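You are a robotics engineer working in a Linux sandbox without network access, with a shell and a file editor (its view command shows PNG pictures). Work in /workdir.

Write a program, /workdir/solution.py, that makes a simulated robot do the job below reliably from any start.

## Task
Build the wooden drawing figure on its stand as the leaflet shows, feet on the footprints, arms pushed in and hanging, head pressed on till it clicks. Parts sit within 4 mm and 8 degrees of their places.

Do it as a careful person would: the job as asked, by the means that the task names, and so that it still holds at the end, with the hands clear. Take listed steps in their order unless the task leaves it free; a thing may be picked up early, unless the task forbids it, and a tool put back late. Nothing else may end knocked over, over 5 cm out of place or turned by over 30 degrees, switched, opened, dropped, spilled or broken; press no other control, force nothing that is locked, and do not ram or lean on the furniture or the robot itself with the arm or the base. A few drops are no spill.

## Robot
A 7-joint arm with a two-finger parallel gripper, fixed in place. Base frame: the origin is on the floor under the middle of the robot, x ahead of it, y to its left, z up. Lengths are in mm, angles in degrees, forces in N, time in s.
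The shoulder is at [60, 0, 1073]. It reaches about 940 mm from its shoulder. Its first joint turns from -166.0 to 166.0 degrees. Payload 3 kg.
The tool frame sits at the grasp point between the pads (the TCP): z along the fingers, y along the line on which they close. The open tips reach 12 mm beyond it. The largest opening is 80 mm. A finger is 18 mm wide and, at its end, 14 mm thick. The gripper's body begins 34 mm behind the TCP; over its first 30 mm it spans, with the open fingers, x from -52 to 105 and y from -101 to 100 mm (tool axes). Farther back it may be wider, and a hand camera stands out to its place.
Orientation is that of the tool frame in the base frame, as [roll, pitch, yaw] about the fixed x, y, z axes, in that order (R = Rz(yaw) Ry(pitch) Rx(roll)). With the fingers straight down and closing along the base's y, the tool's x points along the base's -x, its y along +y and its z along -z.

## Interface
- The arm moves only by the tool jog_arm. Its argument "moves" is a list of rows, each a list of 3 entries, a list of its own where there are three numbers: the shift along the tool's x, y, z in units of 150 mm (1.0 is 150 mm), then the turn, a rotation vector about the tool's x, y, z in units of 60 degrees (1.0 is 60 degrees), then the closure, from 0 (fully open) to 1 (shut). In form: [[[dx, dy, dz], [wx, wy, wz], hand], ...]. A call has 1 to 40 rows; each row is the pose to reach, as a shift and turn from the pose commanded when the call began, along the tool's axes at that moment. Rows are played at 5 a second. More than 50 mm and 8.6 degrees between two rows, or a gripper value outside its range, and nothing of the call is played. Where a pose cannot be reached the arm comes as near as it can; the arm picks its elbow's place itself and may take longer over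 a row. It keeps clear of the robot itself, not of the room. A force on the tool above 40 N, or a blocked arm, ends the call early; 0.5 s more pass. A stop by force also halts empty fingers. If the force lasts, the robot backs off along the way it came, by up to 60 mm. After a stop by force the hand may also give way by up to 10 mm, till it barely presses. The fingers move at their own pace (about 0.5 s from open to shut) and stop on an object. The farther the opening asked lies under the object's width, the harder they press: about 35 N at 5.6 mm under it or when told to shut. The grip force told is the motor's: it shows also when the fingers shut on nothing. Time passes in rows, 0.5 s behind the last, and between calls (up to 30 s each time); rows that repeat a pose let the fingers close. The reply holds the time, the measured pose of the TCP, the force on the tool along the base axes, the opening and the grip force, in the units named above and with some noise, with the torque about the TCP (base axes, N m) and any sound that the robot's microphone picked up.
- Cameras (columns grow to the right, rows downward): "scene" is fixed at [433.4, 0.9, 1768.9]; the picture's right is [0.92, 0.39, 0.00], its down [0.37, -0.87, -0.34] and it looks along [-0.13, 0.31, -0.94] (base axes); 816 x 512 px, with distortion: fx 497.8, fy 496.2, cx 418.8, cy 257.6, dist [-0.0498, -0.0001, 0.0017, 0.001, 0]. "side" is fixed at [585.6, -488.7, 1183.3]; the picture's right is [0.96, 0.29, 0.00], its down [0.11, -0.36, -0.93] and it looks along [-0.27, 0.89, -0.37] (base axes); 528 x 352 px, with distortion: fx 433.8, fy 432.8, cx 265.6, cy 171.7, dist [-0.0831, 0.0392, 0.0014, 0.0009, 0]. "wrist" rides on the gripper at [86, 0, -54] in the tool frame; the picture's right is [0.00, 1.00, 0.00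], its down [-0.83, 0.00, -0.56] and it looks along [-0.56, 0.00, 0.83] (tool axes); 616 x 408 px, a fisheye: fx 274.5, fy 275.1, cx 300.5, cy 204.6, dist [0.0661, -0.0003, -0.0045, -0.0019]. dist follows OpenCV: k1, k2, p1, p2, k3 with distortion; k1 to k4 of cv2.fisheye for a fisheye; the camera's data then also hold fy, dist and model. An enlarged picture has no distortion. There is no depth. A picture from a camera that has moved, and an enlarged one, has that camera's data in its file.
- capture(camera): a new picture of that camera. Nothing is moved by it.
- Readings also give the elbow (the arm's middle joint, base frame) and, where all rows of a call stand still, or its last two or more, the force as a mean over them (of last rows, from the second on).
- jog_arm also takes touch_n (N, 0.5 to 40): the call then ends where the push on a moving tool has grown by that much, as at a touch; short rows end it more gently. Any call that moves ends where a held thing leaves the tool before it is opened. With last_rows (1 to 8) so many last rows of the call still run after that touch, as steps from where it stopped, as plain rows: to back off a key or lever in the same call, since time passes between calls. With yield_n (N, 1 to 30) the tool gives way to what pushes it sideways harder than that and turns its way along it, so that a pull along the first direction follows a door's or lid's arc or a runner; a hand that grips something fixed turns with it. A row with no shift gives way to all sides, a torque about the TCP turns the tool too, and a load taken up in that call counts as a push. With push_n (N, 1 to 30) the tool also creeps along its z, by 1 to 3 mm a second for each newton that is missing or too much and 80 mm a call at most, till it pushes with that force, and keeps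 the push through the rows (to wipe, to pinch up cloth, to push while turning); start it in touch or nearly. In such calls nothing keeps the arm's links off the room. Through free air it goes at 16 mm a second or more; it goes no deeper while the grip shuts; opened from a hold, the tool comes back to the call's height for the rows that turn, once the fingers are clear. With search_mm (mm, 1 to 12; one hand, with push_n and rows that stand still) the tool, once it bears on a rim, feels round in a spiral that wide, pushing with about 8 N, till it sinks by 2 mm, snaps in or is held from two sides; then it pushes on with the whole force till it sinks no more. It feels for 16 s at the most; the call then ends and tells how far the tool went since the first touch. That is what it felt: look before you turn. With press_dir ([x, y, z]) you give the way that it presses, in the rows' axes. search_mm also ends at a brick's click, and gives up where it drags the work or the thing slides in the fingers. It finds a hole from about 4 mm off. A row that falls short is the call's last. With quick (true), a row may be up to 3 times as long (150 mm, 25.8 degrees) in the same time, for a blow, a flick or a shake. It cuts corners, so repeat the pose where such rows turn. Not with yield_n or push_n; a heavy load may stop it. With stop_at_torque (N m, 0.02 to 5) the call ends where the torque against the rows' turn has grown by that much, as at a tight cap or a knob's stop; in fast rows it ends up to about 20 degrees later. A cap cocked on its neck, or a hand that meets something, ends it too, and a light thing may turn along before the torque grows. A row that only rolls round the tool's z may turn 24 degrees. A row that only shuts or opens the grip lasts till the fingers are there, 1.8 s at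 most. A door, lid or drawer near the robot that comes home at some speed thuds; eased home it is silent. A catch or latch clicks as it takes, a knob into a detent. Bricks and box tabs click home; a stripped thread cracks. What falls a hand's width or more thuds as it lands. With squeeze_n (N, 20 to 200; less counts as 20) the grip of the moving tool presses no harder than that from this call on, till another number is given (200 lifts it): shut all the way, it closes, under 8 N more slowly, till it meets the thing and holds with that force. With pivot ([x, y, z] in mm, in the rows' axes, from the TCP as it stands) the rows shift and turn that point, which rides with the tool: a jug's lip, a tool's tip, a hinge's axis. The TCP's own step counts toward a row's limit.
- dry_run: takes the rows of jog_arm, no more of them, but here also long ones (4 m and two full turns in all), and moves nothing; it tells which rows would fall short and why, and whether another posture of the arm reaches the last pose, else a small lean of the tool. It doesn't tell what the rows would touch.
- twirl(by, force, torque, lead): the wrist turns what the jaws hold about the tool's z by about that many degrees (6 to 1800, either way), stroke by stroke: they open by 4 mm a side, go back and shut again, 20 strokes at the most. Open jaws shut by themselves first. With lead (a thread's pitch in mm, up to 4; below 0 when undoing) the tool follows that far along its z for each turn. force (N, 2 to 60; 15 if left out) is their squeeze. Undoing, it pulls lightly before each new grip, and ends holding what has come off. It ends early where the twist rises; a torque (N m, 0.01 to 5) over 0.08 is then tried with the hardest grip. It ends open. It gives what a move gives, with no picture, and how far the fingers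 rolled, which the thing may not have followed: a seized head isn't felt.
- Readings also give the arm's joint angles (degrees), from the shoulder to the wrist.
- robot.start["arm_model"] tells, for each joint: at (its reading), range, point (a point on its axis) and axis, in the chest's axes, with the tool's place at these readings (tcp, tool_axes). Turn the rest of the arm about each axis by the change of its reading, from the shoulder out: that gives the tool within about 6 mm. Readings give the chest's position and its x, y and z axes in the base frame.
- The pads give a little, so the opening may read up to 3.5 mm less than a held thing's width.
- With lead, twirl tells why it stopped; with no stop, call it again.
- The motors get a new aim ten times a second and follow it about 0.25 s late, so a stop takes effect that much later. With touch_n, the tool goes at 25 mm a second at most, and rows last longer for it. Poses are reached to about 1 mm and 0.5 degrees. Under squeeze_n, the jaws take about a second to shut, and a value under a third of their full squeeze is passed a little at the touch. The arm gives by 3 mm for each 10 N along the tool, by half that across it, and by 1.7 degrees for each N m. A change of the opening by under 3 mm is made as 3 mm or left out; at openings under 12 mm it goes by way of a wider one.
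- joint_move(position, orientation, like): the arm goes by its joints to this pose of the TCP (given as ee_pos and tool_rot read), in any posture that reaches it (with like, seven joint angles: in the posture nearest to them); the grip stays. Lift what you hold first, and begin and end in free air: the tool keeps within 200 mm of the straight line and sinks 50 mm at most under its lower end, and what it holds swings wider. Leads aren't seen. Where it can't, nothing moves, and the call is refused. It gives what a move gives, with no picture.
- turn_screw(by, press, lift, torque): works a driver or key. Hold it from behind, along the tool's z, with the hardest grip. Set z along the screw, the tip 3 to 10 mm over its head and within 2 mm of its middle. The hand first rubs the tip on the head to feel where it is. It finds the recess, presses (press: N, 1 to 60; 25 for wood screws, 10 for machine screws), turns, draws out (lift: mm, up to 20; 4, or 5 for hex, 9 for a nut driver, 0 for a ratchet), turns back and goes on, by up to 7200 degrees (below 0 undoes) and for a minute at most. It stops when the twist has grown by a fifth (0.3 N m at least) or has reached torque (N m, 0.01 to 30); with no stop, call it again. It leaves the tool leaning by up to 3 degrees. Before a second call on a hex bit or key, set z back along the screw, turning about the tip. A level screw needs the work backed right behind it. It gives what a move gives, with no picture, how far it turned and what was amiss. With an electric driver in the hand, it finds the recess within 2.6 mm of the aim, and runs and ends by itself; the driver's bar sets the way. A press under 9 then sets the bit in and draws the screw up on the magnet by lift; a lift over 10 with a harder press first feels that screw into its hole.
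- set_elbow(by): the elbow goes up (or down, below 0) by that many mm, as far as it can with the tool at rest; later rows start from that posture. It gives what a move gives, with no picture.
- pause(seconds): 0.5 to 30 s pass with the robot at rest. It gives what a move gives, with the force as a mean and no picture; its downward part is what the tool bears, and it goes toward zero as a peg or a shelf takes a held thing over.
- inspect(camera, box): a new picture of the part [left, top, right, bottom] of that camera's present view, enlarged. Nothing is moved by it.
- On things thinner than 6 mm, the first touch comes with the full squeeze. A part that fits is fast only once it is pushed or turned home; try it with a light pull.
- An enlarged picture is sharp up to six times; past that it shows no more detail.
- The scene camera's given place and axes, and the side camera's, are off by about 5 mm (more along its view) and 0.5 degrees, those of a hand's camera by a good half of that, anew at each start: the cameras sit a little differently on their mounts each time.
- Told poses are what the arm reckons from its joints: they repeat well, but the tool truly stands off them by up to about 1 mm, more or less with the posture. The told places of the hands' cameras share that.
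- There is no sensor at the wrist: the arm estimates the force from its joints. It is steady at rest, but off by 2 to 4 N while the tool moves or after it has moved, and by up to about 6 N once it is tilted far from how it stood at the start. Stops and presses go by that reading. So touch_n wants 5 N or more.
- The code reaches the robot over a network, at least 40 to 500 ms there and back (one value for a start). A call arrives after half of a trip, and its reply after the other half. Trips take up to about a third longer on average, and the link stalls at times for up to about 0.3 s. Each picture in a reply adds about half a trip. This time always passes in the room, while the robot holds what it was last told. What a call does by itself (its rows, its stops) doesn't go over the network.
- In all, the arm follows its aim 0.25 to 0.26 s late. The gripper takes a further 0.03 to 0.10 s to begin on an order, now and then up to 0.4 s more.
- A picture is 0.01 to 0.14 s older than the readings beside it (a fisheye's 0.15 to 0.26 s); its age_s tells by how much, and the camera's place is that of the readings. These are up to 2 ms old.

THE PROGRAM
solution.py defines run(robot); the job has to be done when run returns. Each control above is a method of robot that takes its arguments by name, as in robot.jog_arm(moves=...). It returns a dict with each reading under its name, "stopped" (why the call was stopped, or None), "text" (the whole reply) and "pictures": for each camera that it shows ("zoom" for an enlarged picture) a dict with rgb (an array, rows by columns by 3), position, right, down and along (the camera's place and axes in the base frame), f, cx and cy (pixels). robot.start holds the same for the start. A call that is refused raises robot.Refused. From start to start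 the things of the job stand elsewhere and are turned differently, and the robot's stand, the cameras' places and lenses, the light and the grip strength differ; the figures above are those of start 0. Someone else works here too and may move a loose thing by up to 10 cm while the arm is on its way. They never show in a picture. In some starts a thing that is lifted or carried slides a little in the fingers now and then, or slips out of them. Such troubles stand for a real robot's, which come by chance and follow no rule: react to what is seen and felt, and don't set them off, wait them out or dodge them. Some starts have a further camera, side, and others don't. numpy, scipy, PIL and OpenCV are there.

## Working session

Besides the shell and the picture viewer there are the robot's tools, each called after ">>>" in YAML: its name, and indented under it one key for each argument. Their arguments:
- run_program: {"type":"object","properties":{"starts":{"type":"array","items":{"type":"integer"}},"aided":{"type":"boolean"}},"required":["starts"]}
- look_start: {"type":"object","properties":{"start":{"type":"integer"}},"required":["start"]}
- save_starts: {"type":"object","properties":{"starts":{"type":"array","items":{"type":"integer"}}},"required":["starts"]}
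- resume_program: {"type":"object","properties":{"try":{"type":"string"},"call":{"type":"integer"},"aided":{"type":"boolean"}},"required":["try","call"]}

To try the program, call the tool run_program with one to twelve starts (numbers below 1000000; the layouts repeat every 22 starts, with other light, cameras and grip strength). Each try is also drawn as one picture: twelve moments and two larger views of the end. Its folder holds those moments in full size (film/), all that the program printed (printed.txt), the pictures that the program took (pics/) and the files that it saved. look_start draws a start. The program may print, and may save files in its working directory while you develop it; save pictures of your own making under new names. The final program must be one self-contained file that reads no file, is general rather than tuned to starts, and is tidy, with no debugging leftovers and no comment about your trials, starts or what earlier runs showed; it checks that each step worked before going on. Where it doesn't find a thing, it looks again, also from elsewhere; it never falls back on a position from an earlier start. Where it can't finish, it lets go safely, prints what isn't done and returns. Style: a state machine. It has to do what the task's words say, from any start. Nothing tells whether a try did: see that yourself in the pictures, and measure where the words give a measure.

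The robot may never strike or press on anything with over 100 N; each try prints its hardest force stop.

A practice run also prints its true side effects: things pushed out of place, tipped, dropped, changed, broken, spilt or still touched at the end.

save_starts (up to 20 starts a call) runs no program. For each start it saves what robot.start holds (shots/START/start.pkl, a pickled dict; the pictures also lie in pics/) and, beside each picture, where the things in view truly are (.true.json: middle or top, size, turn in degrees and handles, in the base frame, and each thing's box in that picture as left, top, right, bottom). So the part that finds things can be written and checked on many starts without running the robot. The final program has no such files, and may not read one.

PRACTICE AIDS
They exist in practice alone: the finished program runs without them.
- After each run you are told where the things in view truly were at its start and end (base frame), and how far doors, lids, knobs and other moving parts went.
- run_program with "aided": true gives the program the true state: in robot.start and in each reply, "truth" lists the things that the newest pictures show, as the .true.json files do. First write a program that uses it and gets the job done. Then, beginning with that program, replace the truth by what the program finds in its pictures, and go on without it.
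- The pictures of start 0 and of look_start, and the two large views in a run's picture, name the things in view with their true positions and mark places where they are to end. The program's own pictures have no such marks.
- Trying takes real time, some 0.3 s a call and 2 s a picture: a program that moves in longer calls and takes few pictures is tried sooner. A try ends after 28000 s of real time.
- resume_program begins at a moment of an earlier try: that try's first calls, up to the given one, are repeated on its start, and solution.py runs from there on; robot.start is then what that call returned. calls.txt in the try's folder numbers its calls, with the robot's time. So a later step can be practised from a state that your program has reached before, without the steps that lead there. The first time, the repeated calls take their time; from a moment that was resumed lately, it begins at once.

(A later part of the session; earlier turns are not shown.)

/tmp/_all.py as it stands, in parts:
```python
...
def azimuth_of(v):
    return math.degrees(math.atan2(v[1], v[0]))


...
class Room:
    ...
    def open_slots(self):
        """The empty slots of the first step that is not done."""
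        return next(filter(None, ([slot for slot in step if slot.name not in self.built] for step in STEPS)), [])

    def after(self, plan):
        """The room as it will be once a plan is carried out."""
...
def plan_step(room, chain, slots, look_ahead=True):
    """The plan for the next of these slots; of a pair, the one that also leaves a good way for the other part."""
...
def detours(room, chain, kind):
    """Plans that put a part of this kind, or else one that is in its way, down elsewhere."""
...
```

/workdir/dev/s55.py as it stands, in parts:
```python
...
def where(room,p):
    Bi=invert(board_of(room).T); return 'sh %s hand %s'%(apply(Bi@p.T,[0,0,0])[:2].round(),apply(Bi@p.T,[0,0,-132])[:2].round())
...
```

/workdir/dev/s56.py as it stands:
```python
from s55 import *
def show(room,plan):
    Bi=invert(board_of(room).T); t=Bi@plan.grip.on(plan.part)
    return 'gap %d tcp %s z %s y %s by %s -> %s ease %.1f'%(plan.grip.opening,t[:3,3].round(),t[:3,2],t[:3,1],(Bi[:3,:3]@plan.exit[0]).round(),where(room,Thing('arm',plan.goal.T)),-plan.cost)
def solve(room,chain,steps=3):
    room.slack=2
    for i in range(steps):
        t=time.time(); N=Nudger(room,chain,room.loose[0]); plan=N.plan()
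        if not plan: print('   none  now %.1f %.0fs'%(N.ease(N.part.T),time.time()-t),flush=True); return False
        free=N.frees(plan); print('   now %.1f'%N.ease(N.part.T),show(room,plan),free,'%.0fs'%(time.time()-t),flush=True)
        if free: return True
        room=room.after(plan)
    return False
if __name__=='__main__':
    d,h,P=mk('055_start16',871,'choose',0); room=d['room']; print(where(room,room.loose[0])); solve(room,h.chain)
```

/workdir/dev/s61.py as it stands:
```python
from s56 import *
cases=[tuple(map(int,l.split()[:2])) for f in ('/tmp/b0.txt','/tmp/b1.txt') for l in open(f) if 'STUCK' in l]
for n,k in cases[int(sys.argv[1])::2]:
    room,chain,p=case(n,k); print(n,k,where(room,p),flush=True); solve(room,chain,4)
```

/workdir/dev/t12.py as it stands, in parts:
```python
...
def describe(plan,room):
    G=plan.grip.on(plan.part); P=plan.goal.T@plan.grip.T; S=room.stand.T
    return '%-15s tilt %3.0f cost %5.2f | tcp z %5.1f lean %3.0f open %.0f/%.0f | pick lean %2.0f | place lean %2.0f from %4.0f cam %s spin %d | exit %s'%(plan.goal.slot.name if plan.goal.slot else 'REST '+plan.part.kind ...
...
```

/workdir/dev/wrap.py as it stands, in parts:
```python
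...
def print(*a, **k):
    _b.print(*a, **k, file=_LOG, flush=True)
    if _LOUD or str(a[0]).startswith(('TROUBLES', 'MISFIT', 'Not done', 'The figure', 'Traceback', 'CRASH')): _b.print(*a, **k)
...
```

>>> resume_program:
  try: "055_start16"
  call: 871

```text
start 16: the program ran to its end; ended at 2441 s after 895 calls; force stops 0; side effects: none; picture: runs/058_start16/film.png
truly, at the start (base frame, mm): figure stand middle [501.0, 420.0, 761.0], turned -39.0 degrees; wooden lower leg middle [213.0, 610.0, 799.0], turned 170.0 degrees; wooden thigh middle [283.0, 745.0, 791.0], turned -118.0 degrees; wooden arm middle [755.0, 143.0, 755.0], turned -78.0 degrees; wooden lower leg middle [182.0, 661.0, 799.0], turned 129.0 degrees; wooden thigh middle [163.0, 720.0, 791.0], turned -15.0 degrees; wooden arm middle [776.0, 315.0, 755.0], turned 127.0 degrees; wooden hip block middle [733.0, 235.0, 784.0], turned 178.0 degrees; wooden waist ball middle [245.0, 495.0, 758.0], turned 60.0 degrees; wooden chest block middle [616.0, 219.0, 786.0], turned 162.0 degrees; wooden head middle [829.0, 243.0, 762.0], turned -159.0 degrees
truly, at the end (base frame, mm): figure stand middle [501.0, 420.0, 761.0], turned -39.0 degrees; wooden lower leg middle [507.0, 400.0, 812.0], turned -40.0 degrees; wooden thigh middle [488.0, 431.0, 888.0], turned 97.0 degrees; wooden arm middle [524.0, 398.0, 954.0], turned 136.0 degrees; wooden lower leg middle [480.0, 421.0, 812.0], turned -39.0 degrees; wooden thigh middle [515.0, 409.0, 888.0], turned 67.0 degrees; wooden arm middle [479.0, 443.0, 954.0], turned -45.0 degrees; wooden hip block middle [501.0, 420.0, 952.0], turned 141.0 degrees; wooden waist ball middle [501.0, 420.0, 960.0], turned 175.0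 degrees; wooden chest block middle [501.0, 420.0, 1006.0], turned -44.0 degrees; wooden head middle [501.0, 420.0, 1057.0], turned -62.0 degrees
TROUBLES ['884 reach_in: the fingers met something on the way to the arm', '920 reach_in: the fingers met something on the way to the arm', '1340 check: the right arm is not to be seen in its place', '1491 check_hold: the arm sits otherwise in the jaws than planned', '1705 approach: the arm is not where it was']
MISFIT {'right lower leg': [0.6, 5.5], 'left lower leg': [0.7, 4.5], 'right thigh': [0.9, 0.0], 'left thigh': [0.7, 0.0], 'hip block': [-1.0, -0.9], 'waist ball': [-0.4, 0.0], 'chest block': [0.1, 0.9], 'head': [-0.3, 0.0], 'left arm': [-0.8, -0.0], 'right arm': [0.1, -0.7]}
The figure is built.
```

```bash
cd /workdir; grep -v -E '    built|leanfit' runs/058_start16/log.txt | cut -c1-190 | head -190; cat /tmp/c0.txt /tmp/c1.txt | cut -c1-190
```

```text
[871|0s|1] choose
  PLAN NUDGE arm by [ 54.6 -54.6   0. ] lean 49 cost -0.7
[871|0s|48] approach
    loose arm         n1 sup 0.93/116 d [-0.9  0.6 -0. ] [-0.3  0.4  0.1]
    loose arm         n2 sup 0.90/377 d [ 0.6  1.1 -1.7] [ 0.2  0.7 -0.2]
[881|1201s|70] reach_in
  TROUBLE reach_in: the fingers met something on the way to the arm
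[884|1206s|73] recover
[887|1211s|77] choose
[887|1211s|77] survey
    parts [('arm', [774, 321, 756], 90)] strays 3
[907|1233s|96] choose
  PLAN NUDGE arm by [ 56.4 -56.4   0. ] lean 49 cost -0.5
[907|1233s|148] approach
    loose arm         n1 sup 0.83/117 d [-1.5  0.4 -0. ] [-0.2  0.4  0.1]
    loose arm         n2 sup 0.91/399 d [ 0.7  1.4 -2.2] [-0.9  0.4 -0.1]
[917|1279s|172] reach_in
  TROUBLE reach_in: the fingers met something on the way to the arm
[920|1284s|177] recover
[923|1288s|179] choose
[923|1288s|179] survey
    parts [('arm', [772, 329, 752], 90)] strays 3
[942|1312s|202] choose
  PLAN NUDGE arm by [77.  0.  0.] lean 18 cost 0.8
[942|1312s|254] approach
    loose arm         n1 sup 0.89/91 d [-0.2 -0.5 -0. ] [-0.4  0.3  0.1]
    loose arm         n2 sup 0.81/327 d [-0.   0.6 -1. ] [ 0.5 -0.6 -0.3]
[950|1354s|280] reach_in
[953|1359s|282] nudge
[957|1368s|287] find_figure
[971|1386s|301] check
[995|1413s|334] choose
[995|1413s|334] survey
    parts [('arm', [798, 326, 759], 96)] strays 12
[1014|1437s|356] choose
  PLAN REST arm tilt 96 cost 5.25 | z -92.0 open 12/35 tw 15 | pick lean 24 | place lean 24 from 33 cam down spin 0 | exit [-28. -28. 174.]
[1014|1437s|370] approach
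    loose arm         n1 sup 0.90/79 d [-0.1 -0.2 -0. ] [-0.7  0.1  1. ]
    loose arm         n2 sup 0.91/358 d [-0.  -0.7 -0.4] [-0.3 -2.9  0.3]
[1021|1463s|387] reach_in
[1024|1468s|390] take
[1028|1474s|397] carry
[1032|1481s|403] check_hold
    held  arm         sup 1.00/113 d [ 2.7 -0.4  4.2] [ 1.3 -4.3 -0.4] gap 8.7
[1035|1484s|407] set_down
[1037|1490s|413] release
[1040|1494s|416] check
[1067|1536s|466] choose
[1067|1536s|466] survey
    parts [('arm', [648, 167, 761], 88)] strays 0
[1089|1564s|490] choose
  PLAN right arm tilt 88 cost 7.72 | z -77.4 open 14/30 tw 0 | pick lean 12 | place lean 17 from 36 cam down spin -90 | exit [  0.   0. 110.]
[1089|1564s|509] approach
    loose arm         n1 sup 0.99/99 d [ 1.2  0.2 -0. ] [-0.  -0.9  0.2]
    loose arm         n2 sup 0.92/332 d [ 0.1  0.1 -0.7] [-1.2 -0.1  0.2]
[1097|1597s|532] reach_in
[1100|1602s|535] take
[1102|1605s|539] carry
[1106|1612s|547] check_hold
    held  arm         sup 0.90/146 d [-0.6  0.1 -1.2] [-0.5 -1.6 -0.2] gap 12.5
[1109|1614s|556] align
    sights h 70 [([-12, -14, 41], 1.0)]
    sights h 28 [([-12, -14, 41], 0.94), ([24, 30, 53], 0.63)]
    held  arm         sup 0.89/142 d [ 0.3  0.1 -0.4] [ 0.5 -0.1 -0. ] gap 12.5
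[1124|1628s|574] push_in
    hover err [-0.05, -0.06, 0.01] hop [0. 0. 0.]
    held  arm         sup 0.88/145 d [-0.5 -0.2  0.5] [-0.6  0.3 -0.1] gap 12.5
    hover err [0.21, 0.26, -0.32] hop [1.2 1.5 0.5]
    held  arm         sup 0.90/144 d [0.1 0.2 0.1] [0.3 0.5 0.1] gap 12.5
    hover err [0.15, 0.18, -0.47] hop [-1.2 -1.5 -0.5]
    held  arm         sup 0.89/147 d [ 0.  -0.1 -0.5] [ 0.2 -0.3  0. ] gap 12.5
    hover err [0.1, 0.12, 0.31] hop [ 0.9  1.1 -1.4]
[1319|1795s|1043] release
      heard thud call 1320
[1322|1800s|1048] check
  TROUBLE check: the right arm is not to be seen in its place
[1340|1821s|1068] recover
[1341|1826s|1070] find_figure
[1355|1843s|1084] check
[1378|1870s|1107] choose
[1378|1870s|1107] survey
    parts [('arm', [455, 595, 756], 86)] strays 0
[1404|1907s|1134] choose
  PLAN REST arm tilt 86 cost 6.46 | z 0.0 open 7/23 tw 0 over | pick lean 43 | place lean 28 from 56 cam down spin 0 | exit [ 0.  0. 50.]
[1404|1907s|1139] approach
    loose arm         n1 sup 0.95/108 d [ 0.3  1.3 -0. ] [-0.   0.  -0.3]
    loose arm         n2 sup 0.94/312 d [-0.4  0.4 -1.2] [ 0.2 -1.  -0.1]
[1413|1928s|1150] reach_in
[1416|1933s|1153] take
[1418|1935s|1155] carry
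[1424|1946s|1167] check_hold
[1425|1947s|1167] set_down
[1427|1953s|1172] release
[1430|1958s|1175] check
[1449|1980s|1193] choose
[1449|1980s|1193] survey
    parts [('arm', [629, 198, 757], 87)] strays 0
[1473|2012s|1218] choose
  PLAN right arm tilt 87 cost 1.98 | z -65.0 open 14/30 tw 0 | pick lean 7 | place lean 26 from 130 cam up spin -60 | exit [ 0.  0. 50.]
[1473|2012s|1221] approach
    loose arm         n1 sup 0.95/111 d [-0.  -1.2 -0. ] [ 0.  -0.  -0.8]
    loose arm         n2 sup 0.93/363 d [-0.4 -0.2 -1.7] [ 0.8 -1.1  0.3]
[1480|2027s|1231] reach_in
[1483|2032s|1234] take
[1485|2035s|1237] carry
[1489|2043s|1246] check_hold
    held  arm         sup 0.96/274 d [-0.  -1.  -0.5] [ 2.  -0.9 -0.5] gap 12.6
  TROUBLE check_hold: the arm sits otherwise in the jaws than planned
[1491|2044s|1248] recover
[1492|2046s|1250] replan
  PLAN right arm tilt 88 cost 2.66 | z -65.1 open 14/30 tw 0 | pick lean 7 | place lean 18 from -151 cam down spin -90 | exit 
[1492|2046s|1250] carry
[1493|2048s|1251] check_hold
    held  arm         sup 0.93/331 d [-0.2  0.4 -0.5] [-0.3 -0.3  0. ] gap 12.6
[1496|2051s|1254] align
    sights h 70 [([3, 3, 45], 1.0)]
    sights h 28 [([2, 2, 30], 0.99), ([-2, -2, -30], 0.46)]
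    held  arm         sup 0.94/336 d [-0.3  0.1  0.2] [ 0.3 -0.6 -0.1] gap 12.6
[1511|2063s|1270] push_in
    hover err [-0.41, -0.37, -0.41] hop [0. 0. 0.]
    hover err [-0.44, -0.4, -0.44] hop [-0.  0. -0.]
[1528|2083s|1315] release
[1531|2088s|1322] check
[1556|2115s|1350] choose
  PLAN right thigh tilt 0 cost 5.60 | z 43.0 open 26/42 tw 0 | pick lean 90 | place lean 90 from -155 cam up spin 0 | exit 
[1556|2115s|1355] approach
[1565|2137s|1373] reach_in
[1568|2142s|1375] take
[1569|2144s|1378] set_right
    press 7 -> h 3.3 F [-2.2, -2.1, -2.2] gap 23.4
[1571|2146s|1384] release
[1574|2150s|1388] check
[1601|2181s|1421] choose
  PLAN right thigh tilt 0 cost 5.54 | z 28.0 open 24/40 tw 0 | pick lean 90 | place lean 90 from -156 cam up spin 0 | exit 
[1601|2181s|1425] approach
[1612|2206s|1440] reach_in
[1615|2211s|1443] take
[1616|2212s|1445] set_right
    press 7 -> h 3.3 F [-2.4, -2.4, -1.5] gap 22.8
[1618|2214s|1451] release
[1621|2219s|1456] check
[1648|2249s|1491] choose
  PLAN right thigh tilt 0 cost 5.49 | z 28.0 open 24/40 tw 0 | pick lean 90 | place lean 90 from -175 cam up spin 0 | exit 
[1648|2249s|1495] approach
[1657|2272s|1510] reach_in
[1660|2278s|1513] take
[1661|2279s|1516] set_right
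    press 7 -> h 3.2 F [-2.3, -2.3, -1.3] gap 22.6
[1663|2281s|1521] release
[1666|2286s|1525] check
[1693|2316s|1556] choose
  PLAN right arm tilt 3 cost 2.38 | z -25.8 open 17/33 tw 0 | pick lean 43 | place lean 40 from -174 cam down spin 0 | exit 
[1693|2316s|1566] approach
  TROUBLE approach: the arm is not where it was
[1705|2348s|1589] recover
[1707|2352s|1590] choose
[1707|2352s|1590] survey
    parts [] strays 0
[1730|2378s|1612] choose
  PLAN right arm tilt 3 cost 2.58 | z -52.2 open 14/30 tw 0 | pick lean 63 | place lean 60 from 171 cam up spin 0 | exit 
[1730|2378s|1622] approach
[1740|2405s|1638] reach_in
[1743|2410s|1641] take
[1744|2411s|1644] set_right
[1747|2417s|1661] release
[1750|2421s|1665] check
[1765|2437s|1684] choose
[1765|2437s|1684] finish
TROUBLES ['884 reach_in: the fingers met something on the way to the arm', '920 reach_in: the fingers met something on the way to the arm', '1340 check: the right arm is not to be seen in it
MISFIT {'right lower leg': [0.6, 5.5], 'left lower leg': [0.7, 4.5], 'right thigh': [0.9, 0.0], 'left thigh': [0.7, 0.0], 'hip block': [-1.0, -0.9], 'waist ball': [-0.4, 0.0], 'chest block':
The figure is built.
4 0 sh [-57. 126.] hand [ 75. 129.]
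   now -1.9 gap 80 tcp [-129.  112.   20.] z [-0.04 -0.02 -1.  ] y [ 0.99  0.1  -0.04] by [48. 46.  0.] -> sh [-13. 163.] hand [96. 88.] ease 2.0 True 53s
16 4 sh [-66. 130.] hand [53. 74.]
   now -6.3 gap 1 tcp [76. 63. 19.] z [-0.34  0.01 -0.94] y [ 0.25 -0.96 -0.1 ] by [-48.  34.   0.] -> sh [-108.  144.] hand [ 17. 101.] ease -1.3 True 54s
16 9 sh [ 42. 132.] hand [-11.  11.]
   now -5.9 gap 80 tcp [ 32. 115.  28.] z [-0.58  0.54 -0.61] y [0.63 0.77 0.08] by [ 52. -37.  -0.] -> sh [ 51. 125.] hand [73. -5.] ease 13.6 True 48s
16 20 sh [-30. 174.] hand [-53.  44.]
   now -5.5 gap 80 tcp [-27.  -6.  23.] z [ 0.21  0.06 -0.98] y [-0.43  0.9  -0.04] by [-63.  45.   0.] -> sh [-15. 167.] hand [-121.   88.] ease -3.0 True 62s
10 31 sh [-52. -33.] hand [-167.   33.]
   now 14.8 gap 1 tcp [-73.  12.  22.] z [-0.07  0.24 -0.97] y [ 0.36 -0.9  -0.25] by [-14. -26.   0.] -> sh [-59. -46.] hand [-173.   20.] ease 14.6 True 54s
16 35 sh [-164.   81.] hand [-54. 154.]
   now -0.3 gap 80 tcp [-193.  114.   44.] z [-0.48 -0.02 -0.88] y [ 0.87  0.07 -0.48] by [ 19. -23.  -0.] -> sh [-149.   62.] hand [-53. 153.] ease -0.1 False 279s
   now 0.4 gap 1 tcp [-105.   53.   25.] z [-0.13  0.62 -0.78] y [ 0.97 -0.06 -0.22] by [-32.  12.   0.] -> sh [-165.   78.] hand [-54. 150.] ease 0.0 False 150s
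   now 0.5 gap 1 tcp [-168.   43.   13.] z [-0.28  0.3  -0.91] y [-0.23 -0.94 -0.24] by [17. 24.  0.] -> sh [-154.   92.] hand [-43. 164.] ease -1.0 True 179s
15 2 sh [-83.  81.] hand [ 41. 126.]
   now -8.4 gap 80 tcp [-152.   75.   20.] z [ 0.01 -0.37 -0.93] y [-1.   -0.08  0.02] by [74. 28.  0.] -> sh [-12. 107.] hand [111. 155.] ease 8.4 True 32s
15 3 sh [ 17. 132.] hand [-102.   76.]
   now -6.7 gap 80 tcp [-153.   49.   32.] z [-0.04 -0.36 -0.93] y [ 0.82  0.52 -0.24] by [34. 24.  0.] -> sh [ 46. 138.] hand [-83. 109.] ease 4.0 True 37s
3 19 sh [-18. 145.] hand [42. 28.]
   now -3.3 gap 80 tcp [-70. 188.  40.] z [-0.55 -0.07 -0.83] y [ 0.6  -0.72 -0.34] by [ 37. -38.   0.] -> sh [ 12. 117.] hand [76.  1.] ease 13.2 True 50s
3 34 sh [-139.  101.] hand [-23.  36.]
   now 1.5 gap 80 tcp [-93. 154.  37.] z [ 0.16  0.31 -0.94] y [0.52 0.78 0.35] by [-23. -84.   0.] -> sh [-150.   15.] hand [-23.  51.] ease 9.5 True 51s
6 3 sh [-122.   30.] hand [ 8. 51.]
   now 3.1 gap 1 tcp [-95.  57.  25.] z [-0.02  0.43 -0.9 ] y [-0.24  0.88  0.42] by [  3. -57.   0.] -> sh [-110.  -22.] hand [ 8. 36.] ease 13.9 True 50s
16 6 sh [-133.   86.] hand [-98. 213.]
   now 4.0 gap 80 tcp [-188.   99.   39.] z [-0.41  0.02 -0.91] y [ 0.88  0.25 -0.4 ] by [ 15. -18.  -0.] -> sh [-119.   82.] hand [-104.  213.] ease 4.4 True 29s
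16 19 sh [-76. 126.] hand [52. 97.]
   now -6.8 gap 1 tcp [78. 90. 19.] z [-0.39  0.09 -0.91] y [ 0.12 -0.98 -0.15] by [-54.  21.   0.] -> sh [-121.  133.] hand [  9. 111.] ease -3.8 False 98s
   now -2.9 gap 80 tcp [-180.  109.   37.] z [-0.41 -0.02 -0.91] y [ 0.91 -0.01 -0.41] by [23. 10.  0.] -> sh [-103.  148.] hand [ 23. 108.] ease -2.2 True 107s
16 28 sh [-71. 173.] hand [19. 77.]
   now -2.7 gap 80 tcp [ 58. 104.  21.] z [-0.45  0.19 -0.87] y [0.33 0.94 0.03] by [-25.  18.   0.] -> sh [-79. 185.] hand [ 3. 82.] ease -2.9 False 99s
   now -3.1 gap 80 tcp [-119.  158.   24.] z [-0.04  0.11 -0.99] y [ 0.96 -0.29 -0.07] by [23.  4.  0.] -> sh [-64. 195.] hand [16. 89.] ease -4.8 False 159s
   now -4.4 gap 80 tcp [ 47. 134.  26.] z [-0.42  0.25 -0.87] y [-0.21 -0.96 -0.17] by [-23.  -4.  -0.] -> sh [-62. 198.] hand [ 1. 81.] ease -4.7 False 123s
   none  now -4.4 114s
4 35 sh [-26. 145.] hand [44. 34.]
   now -4.8 gap 80 tcp [-101.  156.   20.] z [-0.11 -0.09 -0.99] y [-0.92  0.39  0.07] by [ 28. -17.   0.] -> sh [  3. 133.] hand [67. 18.] ease 5.3 True 51s
8 36 sh [-88. 155.] hand [ 36. 109.]
```

```bash
cd /workdir; pkill -f s61.py; awk '/^\[1124/,/^\[1404/' runs/058_start16/log.txt | cut -c1-150 | grep -v -E 'built (head|waist)' | head -120; cd dev; cat > s64.py <<'E'
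from s56 import *
for call,name in ((1089,'choose'),(1322,'check'),(1355,'check'),(1531,'check')):
    d,h,P=mk('058_start16',call,name,16); room=d['room']
    print(call,azimuth_of(room.stand.T[:3,0]),room.stand.T[:3,3],[(where(room,p),p.T[2,:3]) for p in room.loose])
d,h,P=mk('058_start16',1089,'choose',16); room=d['room']; slots=room.open_slots()
for q in detours(room,h.chain,'arm'):
    s=plan_step(room.after(q),h.chain,slots,False); print('  detour',describe(q,room)[:100],q.goal.T[:3,3].round(),q.goal.T[2,:3],'then',s and round(s.cost,1))
E
python s64.py
```

```text
[1124|1628s|574] push_in
    hover err [-0.05, -0.06, 0.01] hop [0. 0. 0.]
    leanfit 0.93/41  tip [-3.4 -0.1  0.1] lean 1.1 F [-0.4 -0.7  0.8]
    leanfit 0.94/32  tip [ 5.4  0.5 -0.1] lean 4.8 F [-1.8 -1.1 -0.2]
    leanfit 1.00/32  tip [ 5.4 -0.4 -0.3] lean 5.1 F [-1.2 -0.9  0.6]
    leanfit 0.94/33  tip [ 5.6  0.2 -2.2] lean 4.7 F [-1.7 -1.5  0.5]
    leanfit 0.93/29  tip [ 6.2 -0.1  1. ] lean 5.5 F [-0.8 -0.4  0.9]
    leanfit 0.97/29  tip [5.  0.2 1.6] lean 4.7 F [-1.2 -0.9  1. ]
    leanfit 0.93/28  tip [ 5.6 -0.5  2.4] lean 4.8 F [-1.9 -1.   1.1]
    leanfit 0.96/28  tip [5.5 0.2 2.3] lean 4.8 F [-1.7 -0.8  0.8]
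    leanfit 0.94/31  tip [ 5.4 -0.1  0.2] lean 4.5 F [-1.5 -0.1  0.9]
    leanfit 0.97/33  tip [ 5.5 -0.1 -0.6] lean 4.3 F [-1.8 -0.   1.1]
    leanfit 0.97/37  tip [ 5.3 -0.3 -1.1] lean 3.7 F [-1.1 -0.2  1.5]
    leanfit 0.97/31  tip [5.9 0.1 0.2] lean 4.8 F [-1.1 -0.7  2.3]
    held  arm         sup 0.88/145 d [-0.5 -0.2  0.5] [-0.6  0.3 -0.1] gap 12.5
    hover err [0.21, 0.26, -0.32] hop [1.2 1.5 0.5]
    leanfit 0.98/41  tip [-3.5  2.2  0.3] lean 1.0 F [-1.2 -0.4  0.8]
    leanfit 0.94/32  tip [5.6 1.9 0.3] lean 5.0 F [-1.5 -0.2  0.3]
    leanfit 0.94/33  tip [ 5.4  1.8 -0.8] lean 5.2 F [-1.3 -0.   0.4]
    leanfit 0.91/34  tip [ 5.7  2.6 -1.8] lean 4.9 F [-1.2 -0.2  0.2]
    leanfit 0.97/31  tip [5.4 1.8 0.8] lean 4.8 F [-1.   0.5  1. ]
    leanfit 0.93/30  tip [5.1 2.7 2. ] lean 4.5 F [-1.1 -0.   1.5]
    leanfit 0.96/28  tip [5.3 1.9 2.6] lean 5.1 F [-1.4 -0.1  1.7]
    leanfit 0.93/27  tip [6.2 2.1 3. ] lean 5.6 F [-1.5  0.2  1.9]
    leanfit 0.94/32  tip [5.1 2.7 0.4] lean 4.4 F [-1.3  0.1  1.6]
    leanfit 0.94/32  tip [ 5.8  1.7 -0.4] lean 4.9 F [-0.7  0.1  2.2]
    leanfit 0.97/37  tip [ 4.8  2.3 -1.6] lean 3.9 F [-0.2  0.2  1.7]
    leanfit 0.90/31  tip [5.9 2.5 0.1] lean 5.2 F [-1.   0.5  1.3]
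    held  arm         sup 0.90/144 d [0.1 0.2 0.1] [0.3 0.5 0.1] gap 12.5
    hover err [0.15, 0.18, -0.47] hop [-1.2 -1.5 -0.5]
    leanfit 0.96/45  tip [-3.6 -1.7 -0.7] lean 0.5 F [-0.8 -0.6  1.7]
    leanfit 0.91/34  tip [ 5.6 -2.4 -1. ] lean 4.0 F [-1.4 -0.4  1.9]
    leanfit 0.91/34  tip [ 5.8 -1.2 -0.9] lean 4.3 F [-1.1 -0.9  1.7]
    leanfit 0.95/40  tip [ 5.1 -1.6 -2.9] lean 3.4 F [-0.8 -0.8  1.5]
    leanfit 1.00/33  tip [ 5.4 -1.4 -0.3] lean 4.1 F [-0.1 -0.7  1.5]
    leanfit 0.93/30  tip [ 5.8 -1.9  1.1] lean 4.4 F [-0.9 -0.8  1.6]
    leanfit 0.97/29  tip [ 5.5 -1.9  2.3] lean 4.4 F [-0.9 -0.7  1.8]
    leanfit 0.96/28  tip [ 5.9 -1.   1.3] lean 4.7 F [-0.7 -0.9  1.9]
    leanfit 0.95/38  tip [ 4.6 -2.1 -0.2] lean 3.3 F [-0.1 -0.6  1.6]
    leanfit 0.91/34  tip [ 5.7 -1.4 -0.8] lean 3.6 F [-0.5 -0.2  0.9]
    leanfit 0.97/37  tip [ 5.7 -1.9 -3. ] lean 3.6 F [-0.2 -0.3  0.8]
    leanfit 0.91/34  tip [ 5.9 -2.1 -0.7] lean 4.1 F [ 0.5 -0.8  1.2]
    held  arm         sup 0.89/147 d [ 0.  -0.1 -0.5] [ 0.2 -0.3  0. ] gap 12.5
    hover err [0.1, 0.12, 0.31] hop [ 0.9  1.1 -1.4]
    leanfit 0.97/40  tip [-2.6  1.7 -1.2] lean 1.5 F [ 0.1 -0.7  1.6]
    leanfit 0.97/36  tip [ 5.   1.2 -1.3] lean 3.6 F [-0.4 -0.1  0.8]
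    leanfit 0.94/35  tip [ 5.3  1.9 -1.7] lean 4.2 F [-0.2 -0.7  1.2]
    leanfit 0.94/35  tip [ 5.5  1.7 -3.4] lean 4.2 F [ 0.5 -0.6  1.4]
    leanfit 0.94/32  tip [ 6.2  1.7 -1. ] lean 4.8 F [ 0.5 -0.3  0.6]
    leanfit 0.97/32  tip [5.8 1.5 0.3] lean 4.5 F [0.7 0.2 0.3]
    leanfit 0.97/31  tip [4.6 1.5 1.9] lean 3.9 F [ 0.1 -0.   0.5]
    leanfit 0.93/30  tip [6.2 2.4 0.7] lean 4.8 F [ 0.3 -0.4  0.4]
    leanfit 0.95/38  tip [ 5.1  0.8 -0.6] lean 3.3 F [ 0.  -0.5  0.5]
    leanfit 0.97/37  tip [ 5.5  1.6 -2.2] lean 3.5 F [-0.  -0.1  0.4]
    leanfit 0.95/39  tip [ 5.5  1.6 -2.8] lean 3.5 F [0.2 0.3 1.3]
    leanfit 0.95/37  tip [ 5.1  2.  -0.7] lean 3.4 F [-0.2 -0.7  0.8]
    leanfit 0.76/25  tip [11.4  1.7 -0.8] lean 8.0 F [-1.  -1.2  0.7]
    leanfit 0.86/28  tip [ 9.4  2.3 -1.6] lean 6.5 F [-1.  -1.7  0.8]
    leanfit 0.79/28  tip [10.4  1.9 -3.6] lean 7.0 F [-0.9 -0.9  1.3]
    leanfit 0.78/23  tip [10.7  2.5  0.2] lean 7.5 F [-1.2 -1.1  1.2]
    leanfit 0.83/23  tip [10.5  1.6  1.4] lean 7.5 F [-0.7 -0.4  1.3]
    leanfit 0.79/24  tip [10.1  1.8  1.1] lean 7.4 F [-0.2 -0.   1.2]
    leanfit 0.82/22  tip [11.3  1.9  1.5] lean 8.1 F [-0.3  0.2  1.5]
    leanfit 0.81/26  tip [ 9.9  2.5 -0.7] lean 7.1 F [-0.4 -0.7  2. ]
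    leanfit 0.81/27  tip [10.8  1.9 -1. ] lean 7.1 F [-0.5 -0.2  1.8]
    leanfit 0.83/29  tip [10.6  1.9 -2.4] lean 6.9 F [-1.2 -0.6  1.3]
    leanfit 0.78/27  tip [10.4  2.1  0.1] lean 6.8 F [-0.9  0.2  0.8]
[1319|1795s|1043] release
      heard thud call 1320
[1322|1800s|1048] check
    built right lower leg n6 sup 0.86/342 vs drawn [ 0.2 -0.2  0.4] [-0.3  0.1 -0.2]
    built left lower leg  n6 sup 0.86/345 vs drawn [ 0.1 -0.6  0.3] [-0.3  0.1 -1. ]
    built right thigh     n6 sup 0.99/190 vs drawn [0.2 0.6 0.6] [-0.1 -0.   0. ]
    built left thigh      n6 sup 0.95/165 vs drawn [ 0.2 -0.1  0.7] [-0.   0.2  0. ]
    built hip block       n6 sup 0.95/40 vs drawn [ 0.6  0.8 -0.1] [-0. -0. -2.]
    built chest block     n6 sup 0.89/157 vs drawn [1.1 1.3 0.3] [-0.1 -0.1 -6.5]
    built left arm        n6 sup 0.86/445 vs drawn [ 0.3 -4.1 -0.8] [ 0.5  2.  -0.9]
    built right arm       n6 sup 0.12/281 vs drawn [1.9 0.5 2. ] [24.6 -0.8 -0.1]
  TROUBLE check: the right arm is not to be seen in its place
[1340|1821s|1068] recover
[1341|1826s|1070] find_figure
[1355|1843s|1084] check
    built right lower leg n9 sup 0.61/443 vs drawn [-0.7 -2.3  0.7] [-0.1  0.1  3. ]
    built left lower leg  n9 sup 0.64/435 vs drawn [-1.2  0.1 -0.1] [-0.4  0.2  4. ]
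    built right thigh     n9 sup 0.91/242 vs drawn [-0.8 -1.6  1.8] [-0.1  0.   0. ]
    built left thigh      n9 sup 0.81/165 vs drawn [-0.7  1.   0.7] [-0.   0.2  0. ]
    built hip block       n9 sup 0.84/92 vs drawn [-0.3  0.2  0.7] [-0.   0.   3.7]
    built chest block     n9 sup 0.81/235 vs drawn [-0.3  0.7  0.9] [-0.1 -0.1  0.6]
    built left arm        n9 sup 0.63/711 vs drawn [-0.9  0.2 -0.4] [-0.   2.1 -1.1]
    built right arm       n9 sup 0.18/510 vs drawn [-8.3 -1.6 -3.2] [-52.1  -0.4   0.1]
[1378|1870s|1107] choose
[1378|1870s|1107] survey
    parts [('arm', [455, 595, 756], 86)] strays 0
[1404|1907s|1134] choose
1089 -39.32518545250608 [501.69 418.79 761.03] [('sh [   7. -115.] hand [ 99. -21.]', array([0.24, 0.97, 0.04]))]
1322 -39.32518545250608 [501.69 418.79 761.03] []
1355 -45.35516509174263 [502.51 419.03 761.03] []
1531 -45.35516509174263 [502.51 419.03 761.03] []
  detour REST arm        tilt  88 cost  3.03 | tcp z -66.0 lean  90 open 14/30 | pick lean  2 | place lean  2 [592. 184. 761.] [0.24 0.97 0.04] then 7.7
  detour REST arm        tilt  88 cost  3.03 | tcp z -44.0 lean  90 open 16/32 | pick lean  2 | place lean  2 [694. 213. 761.] [0.24 0.97 0.04] then 7.7
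  detour REST arm        tilt  88 cost  3.03 | tcp z -44.0 lean  90 open 16/32 | pick lean  2 | place lean  2 [696. 126. 761.] [0.24 0.97 0.04] then 7.7
```

```bash
cd /workdir; ls; wc -l src/*.py; cat dev/build.sh; ls runs 2>/dev/null | tail -5
```

```text
dev
pics
runs
shots
solution.py
src
start0
   300 src/a_head.py
    71 src/b_chain.py
   253 src/c_vision.py
   264 src/d_find.py
   187 src/e_room.py
   105 src/e_tell.py
   233 src/f_hand.py
   452 src/g_plan.py
   614 src/h_job.py
  2479 total
#!/bin/bash
# build.sh final | dev [extra python] | resume RUNDIR CALL STATE [extra python]
cd /workdir
cat src/[a-y]_*.py > solution.py
[ "$1" = final ] && exit
cat dev/wrap.py >> solution.py
if [ "$1" = resume ]; then
  f=$(ls runs/$2*/s$(printf %04d $3)_$4.xz runs/$2*/*/s$(printf %04d $3)_$4.xz 2>/dev/null | head -1)
  echo "_RESUME = ($3, '$(base64 -w0 $f)')" >> solution.py; echo "$5" >> solution.py
else echo "$2" >> solution.py; fi
python -c "import ast;ast.parse(open('solution.py').read())"
054_start20
054_start21
055_start16
057_start16
058_start16
```

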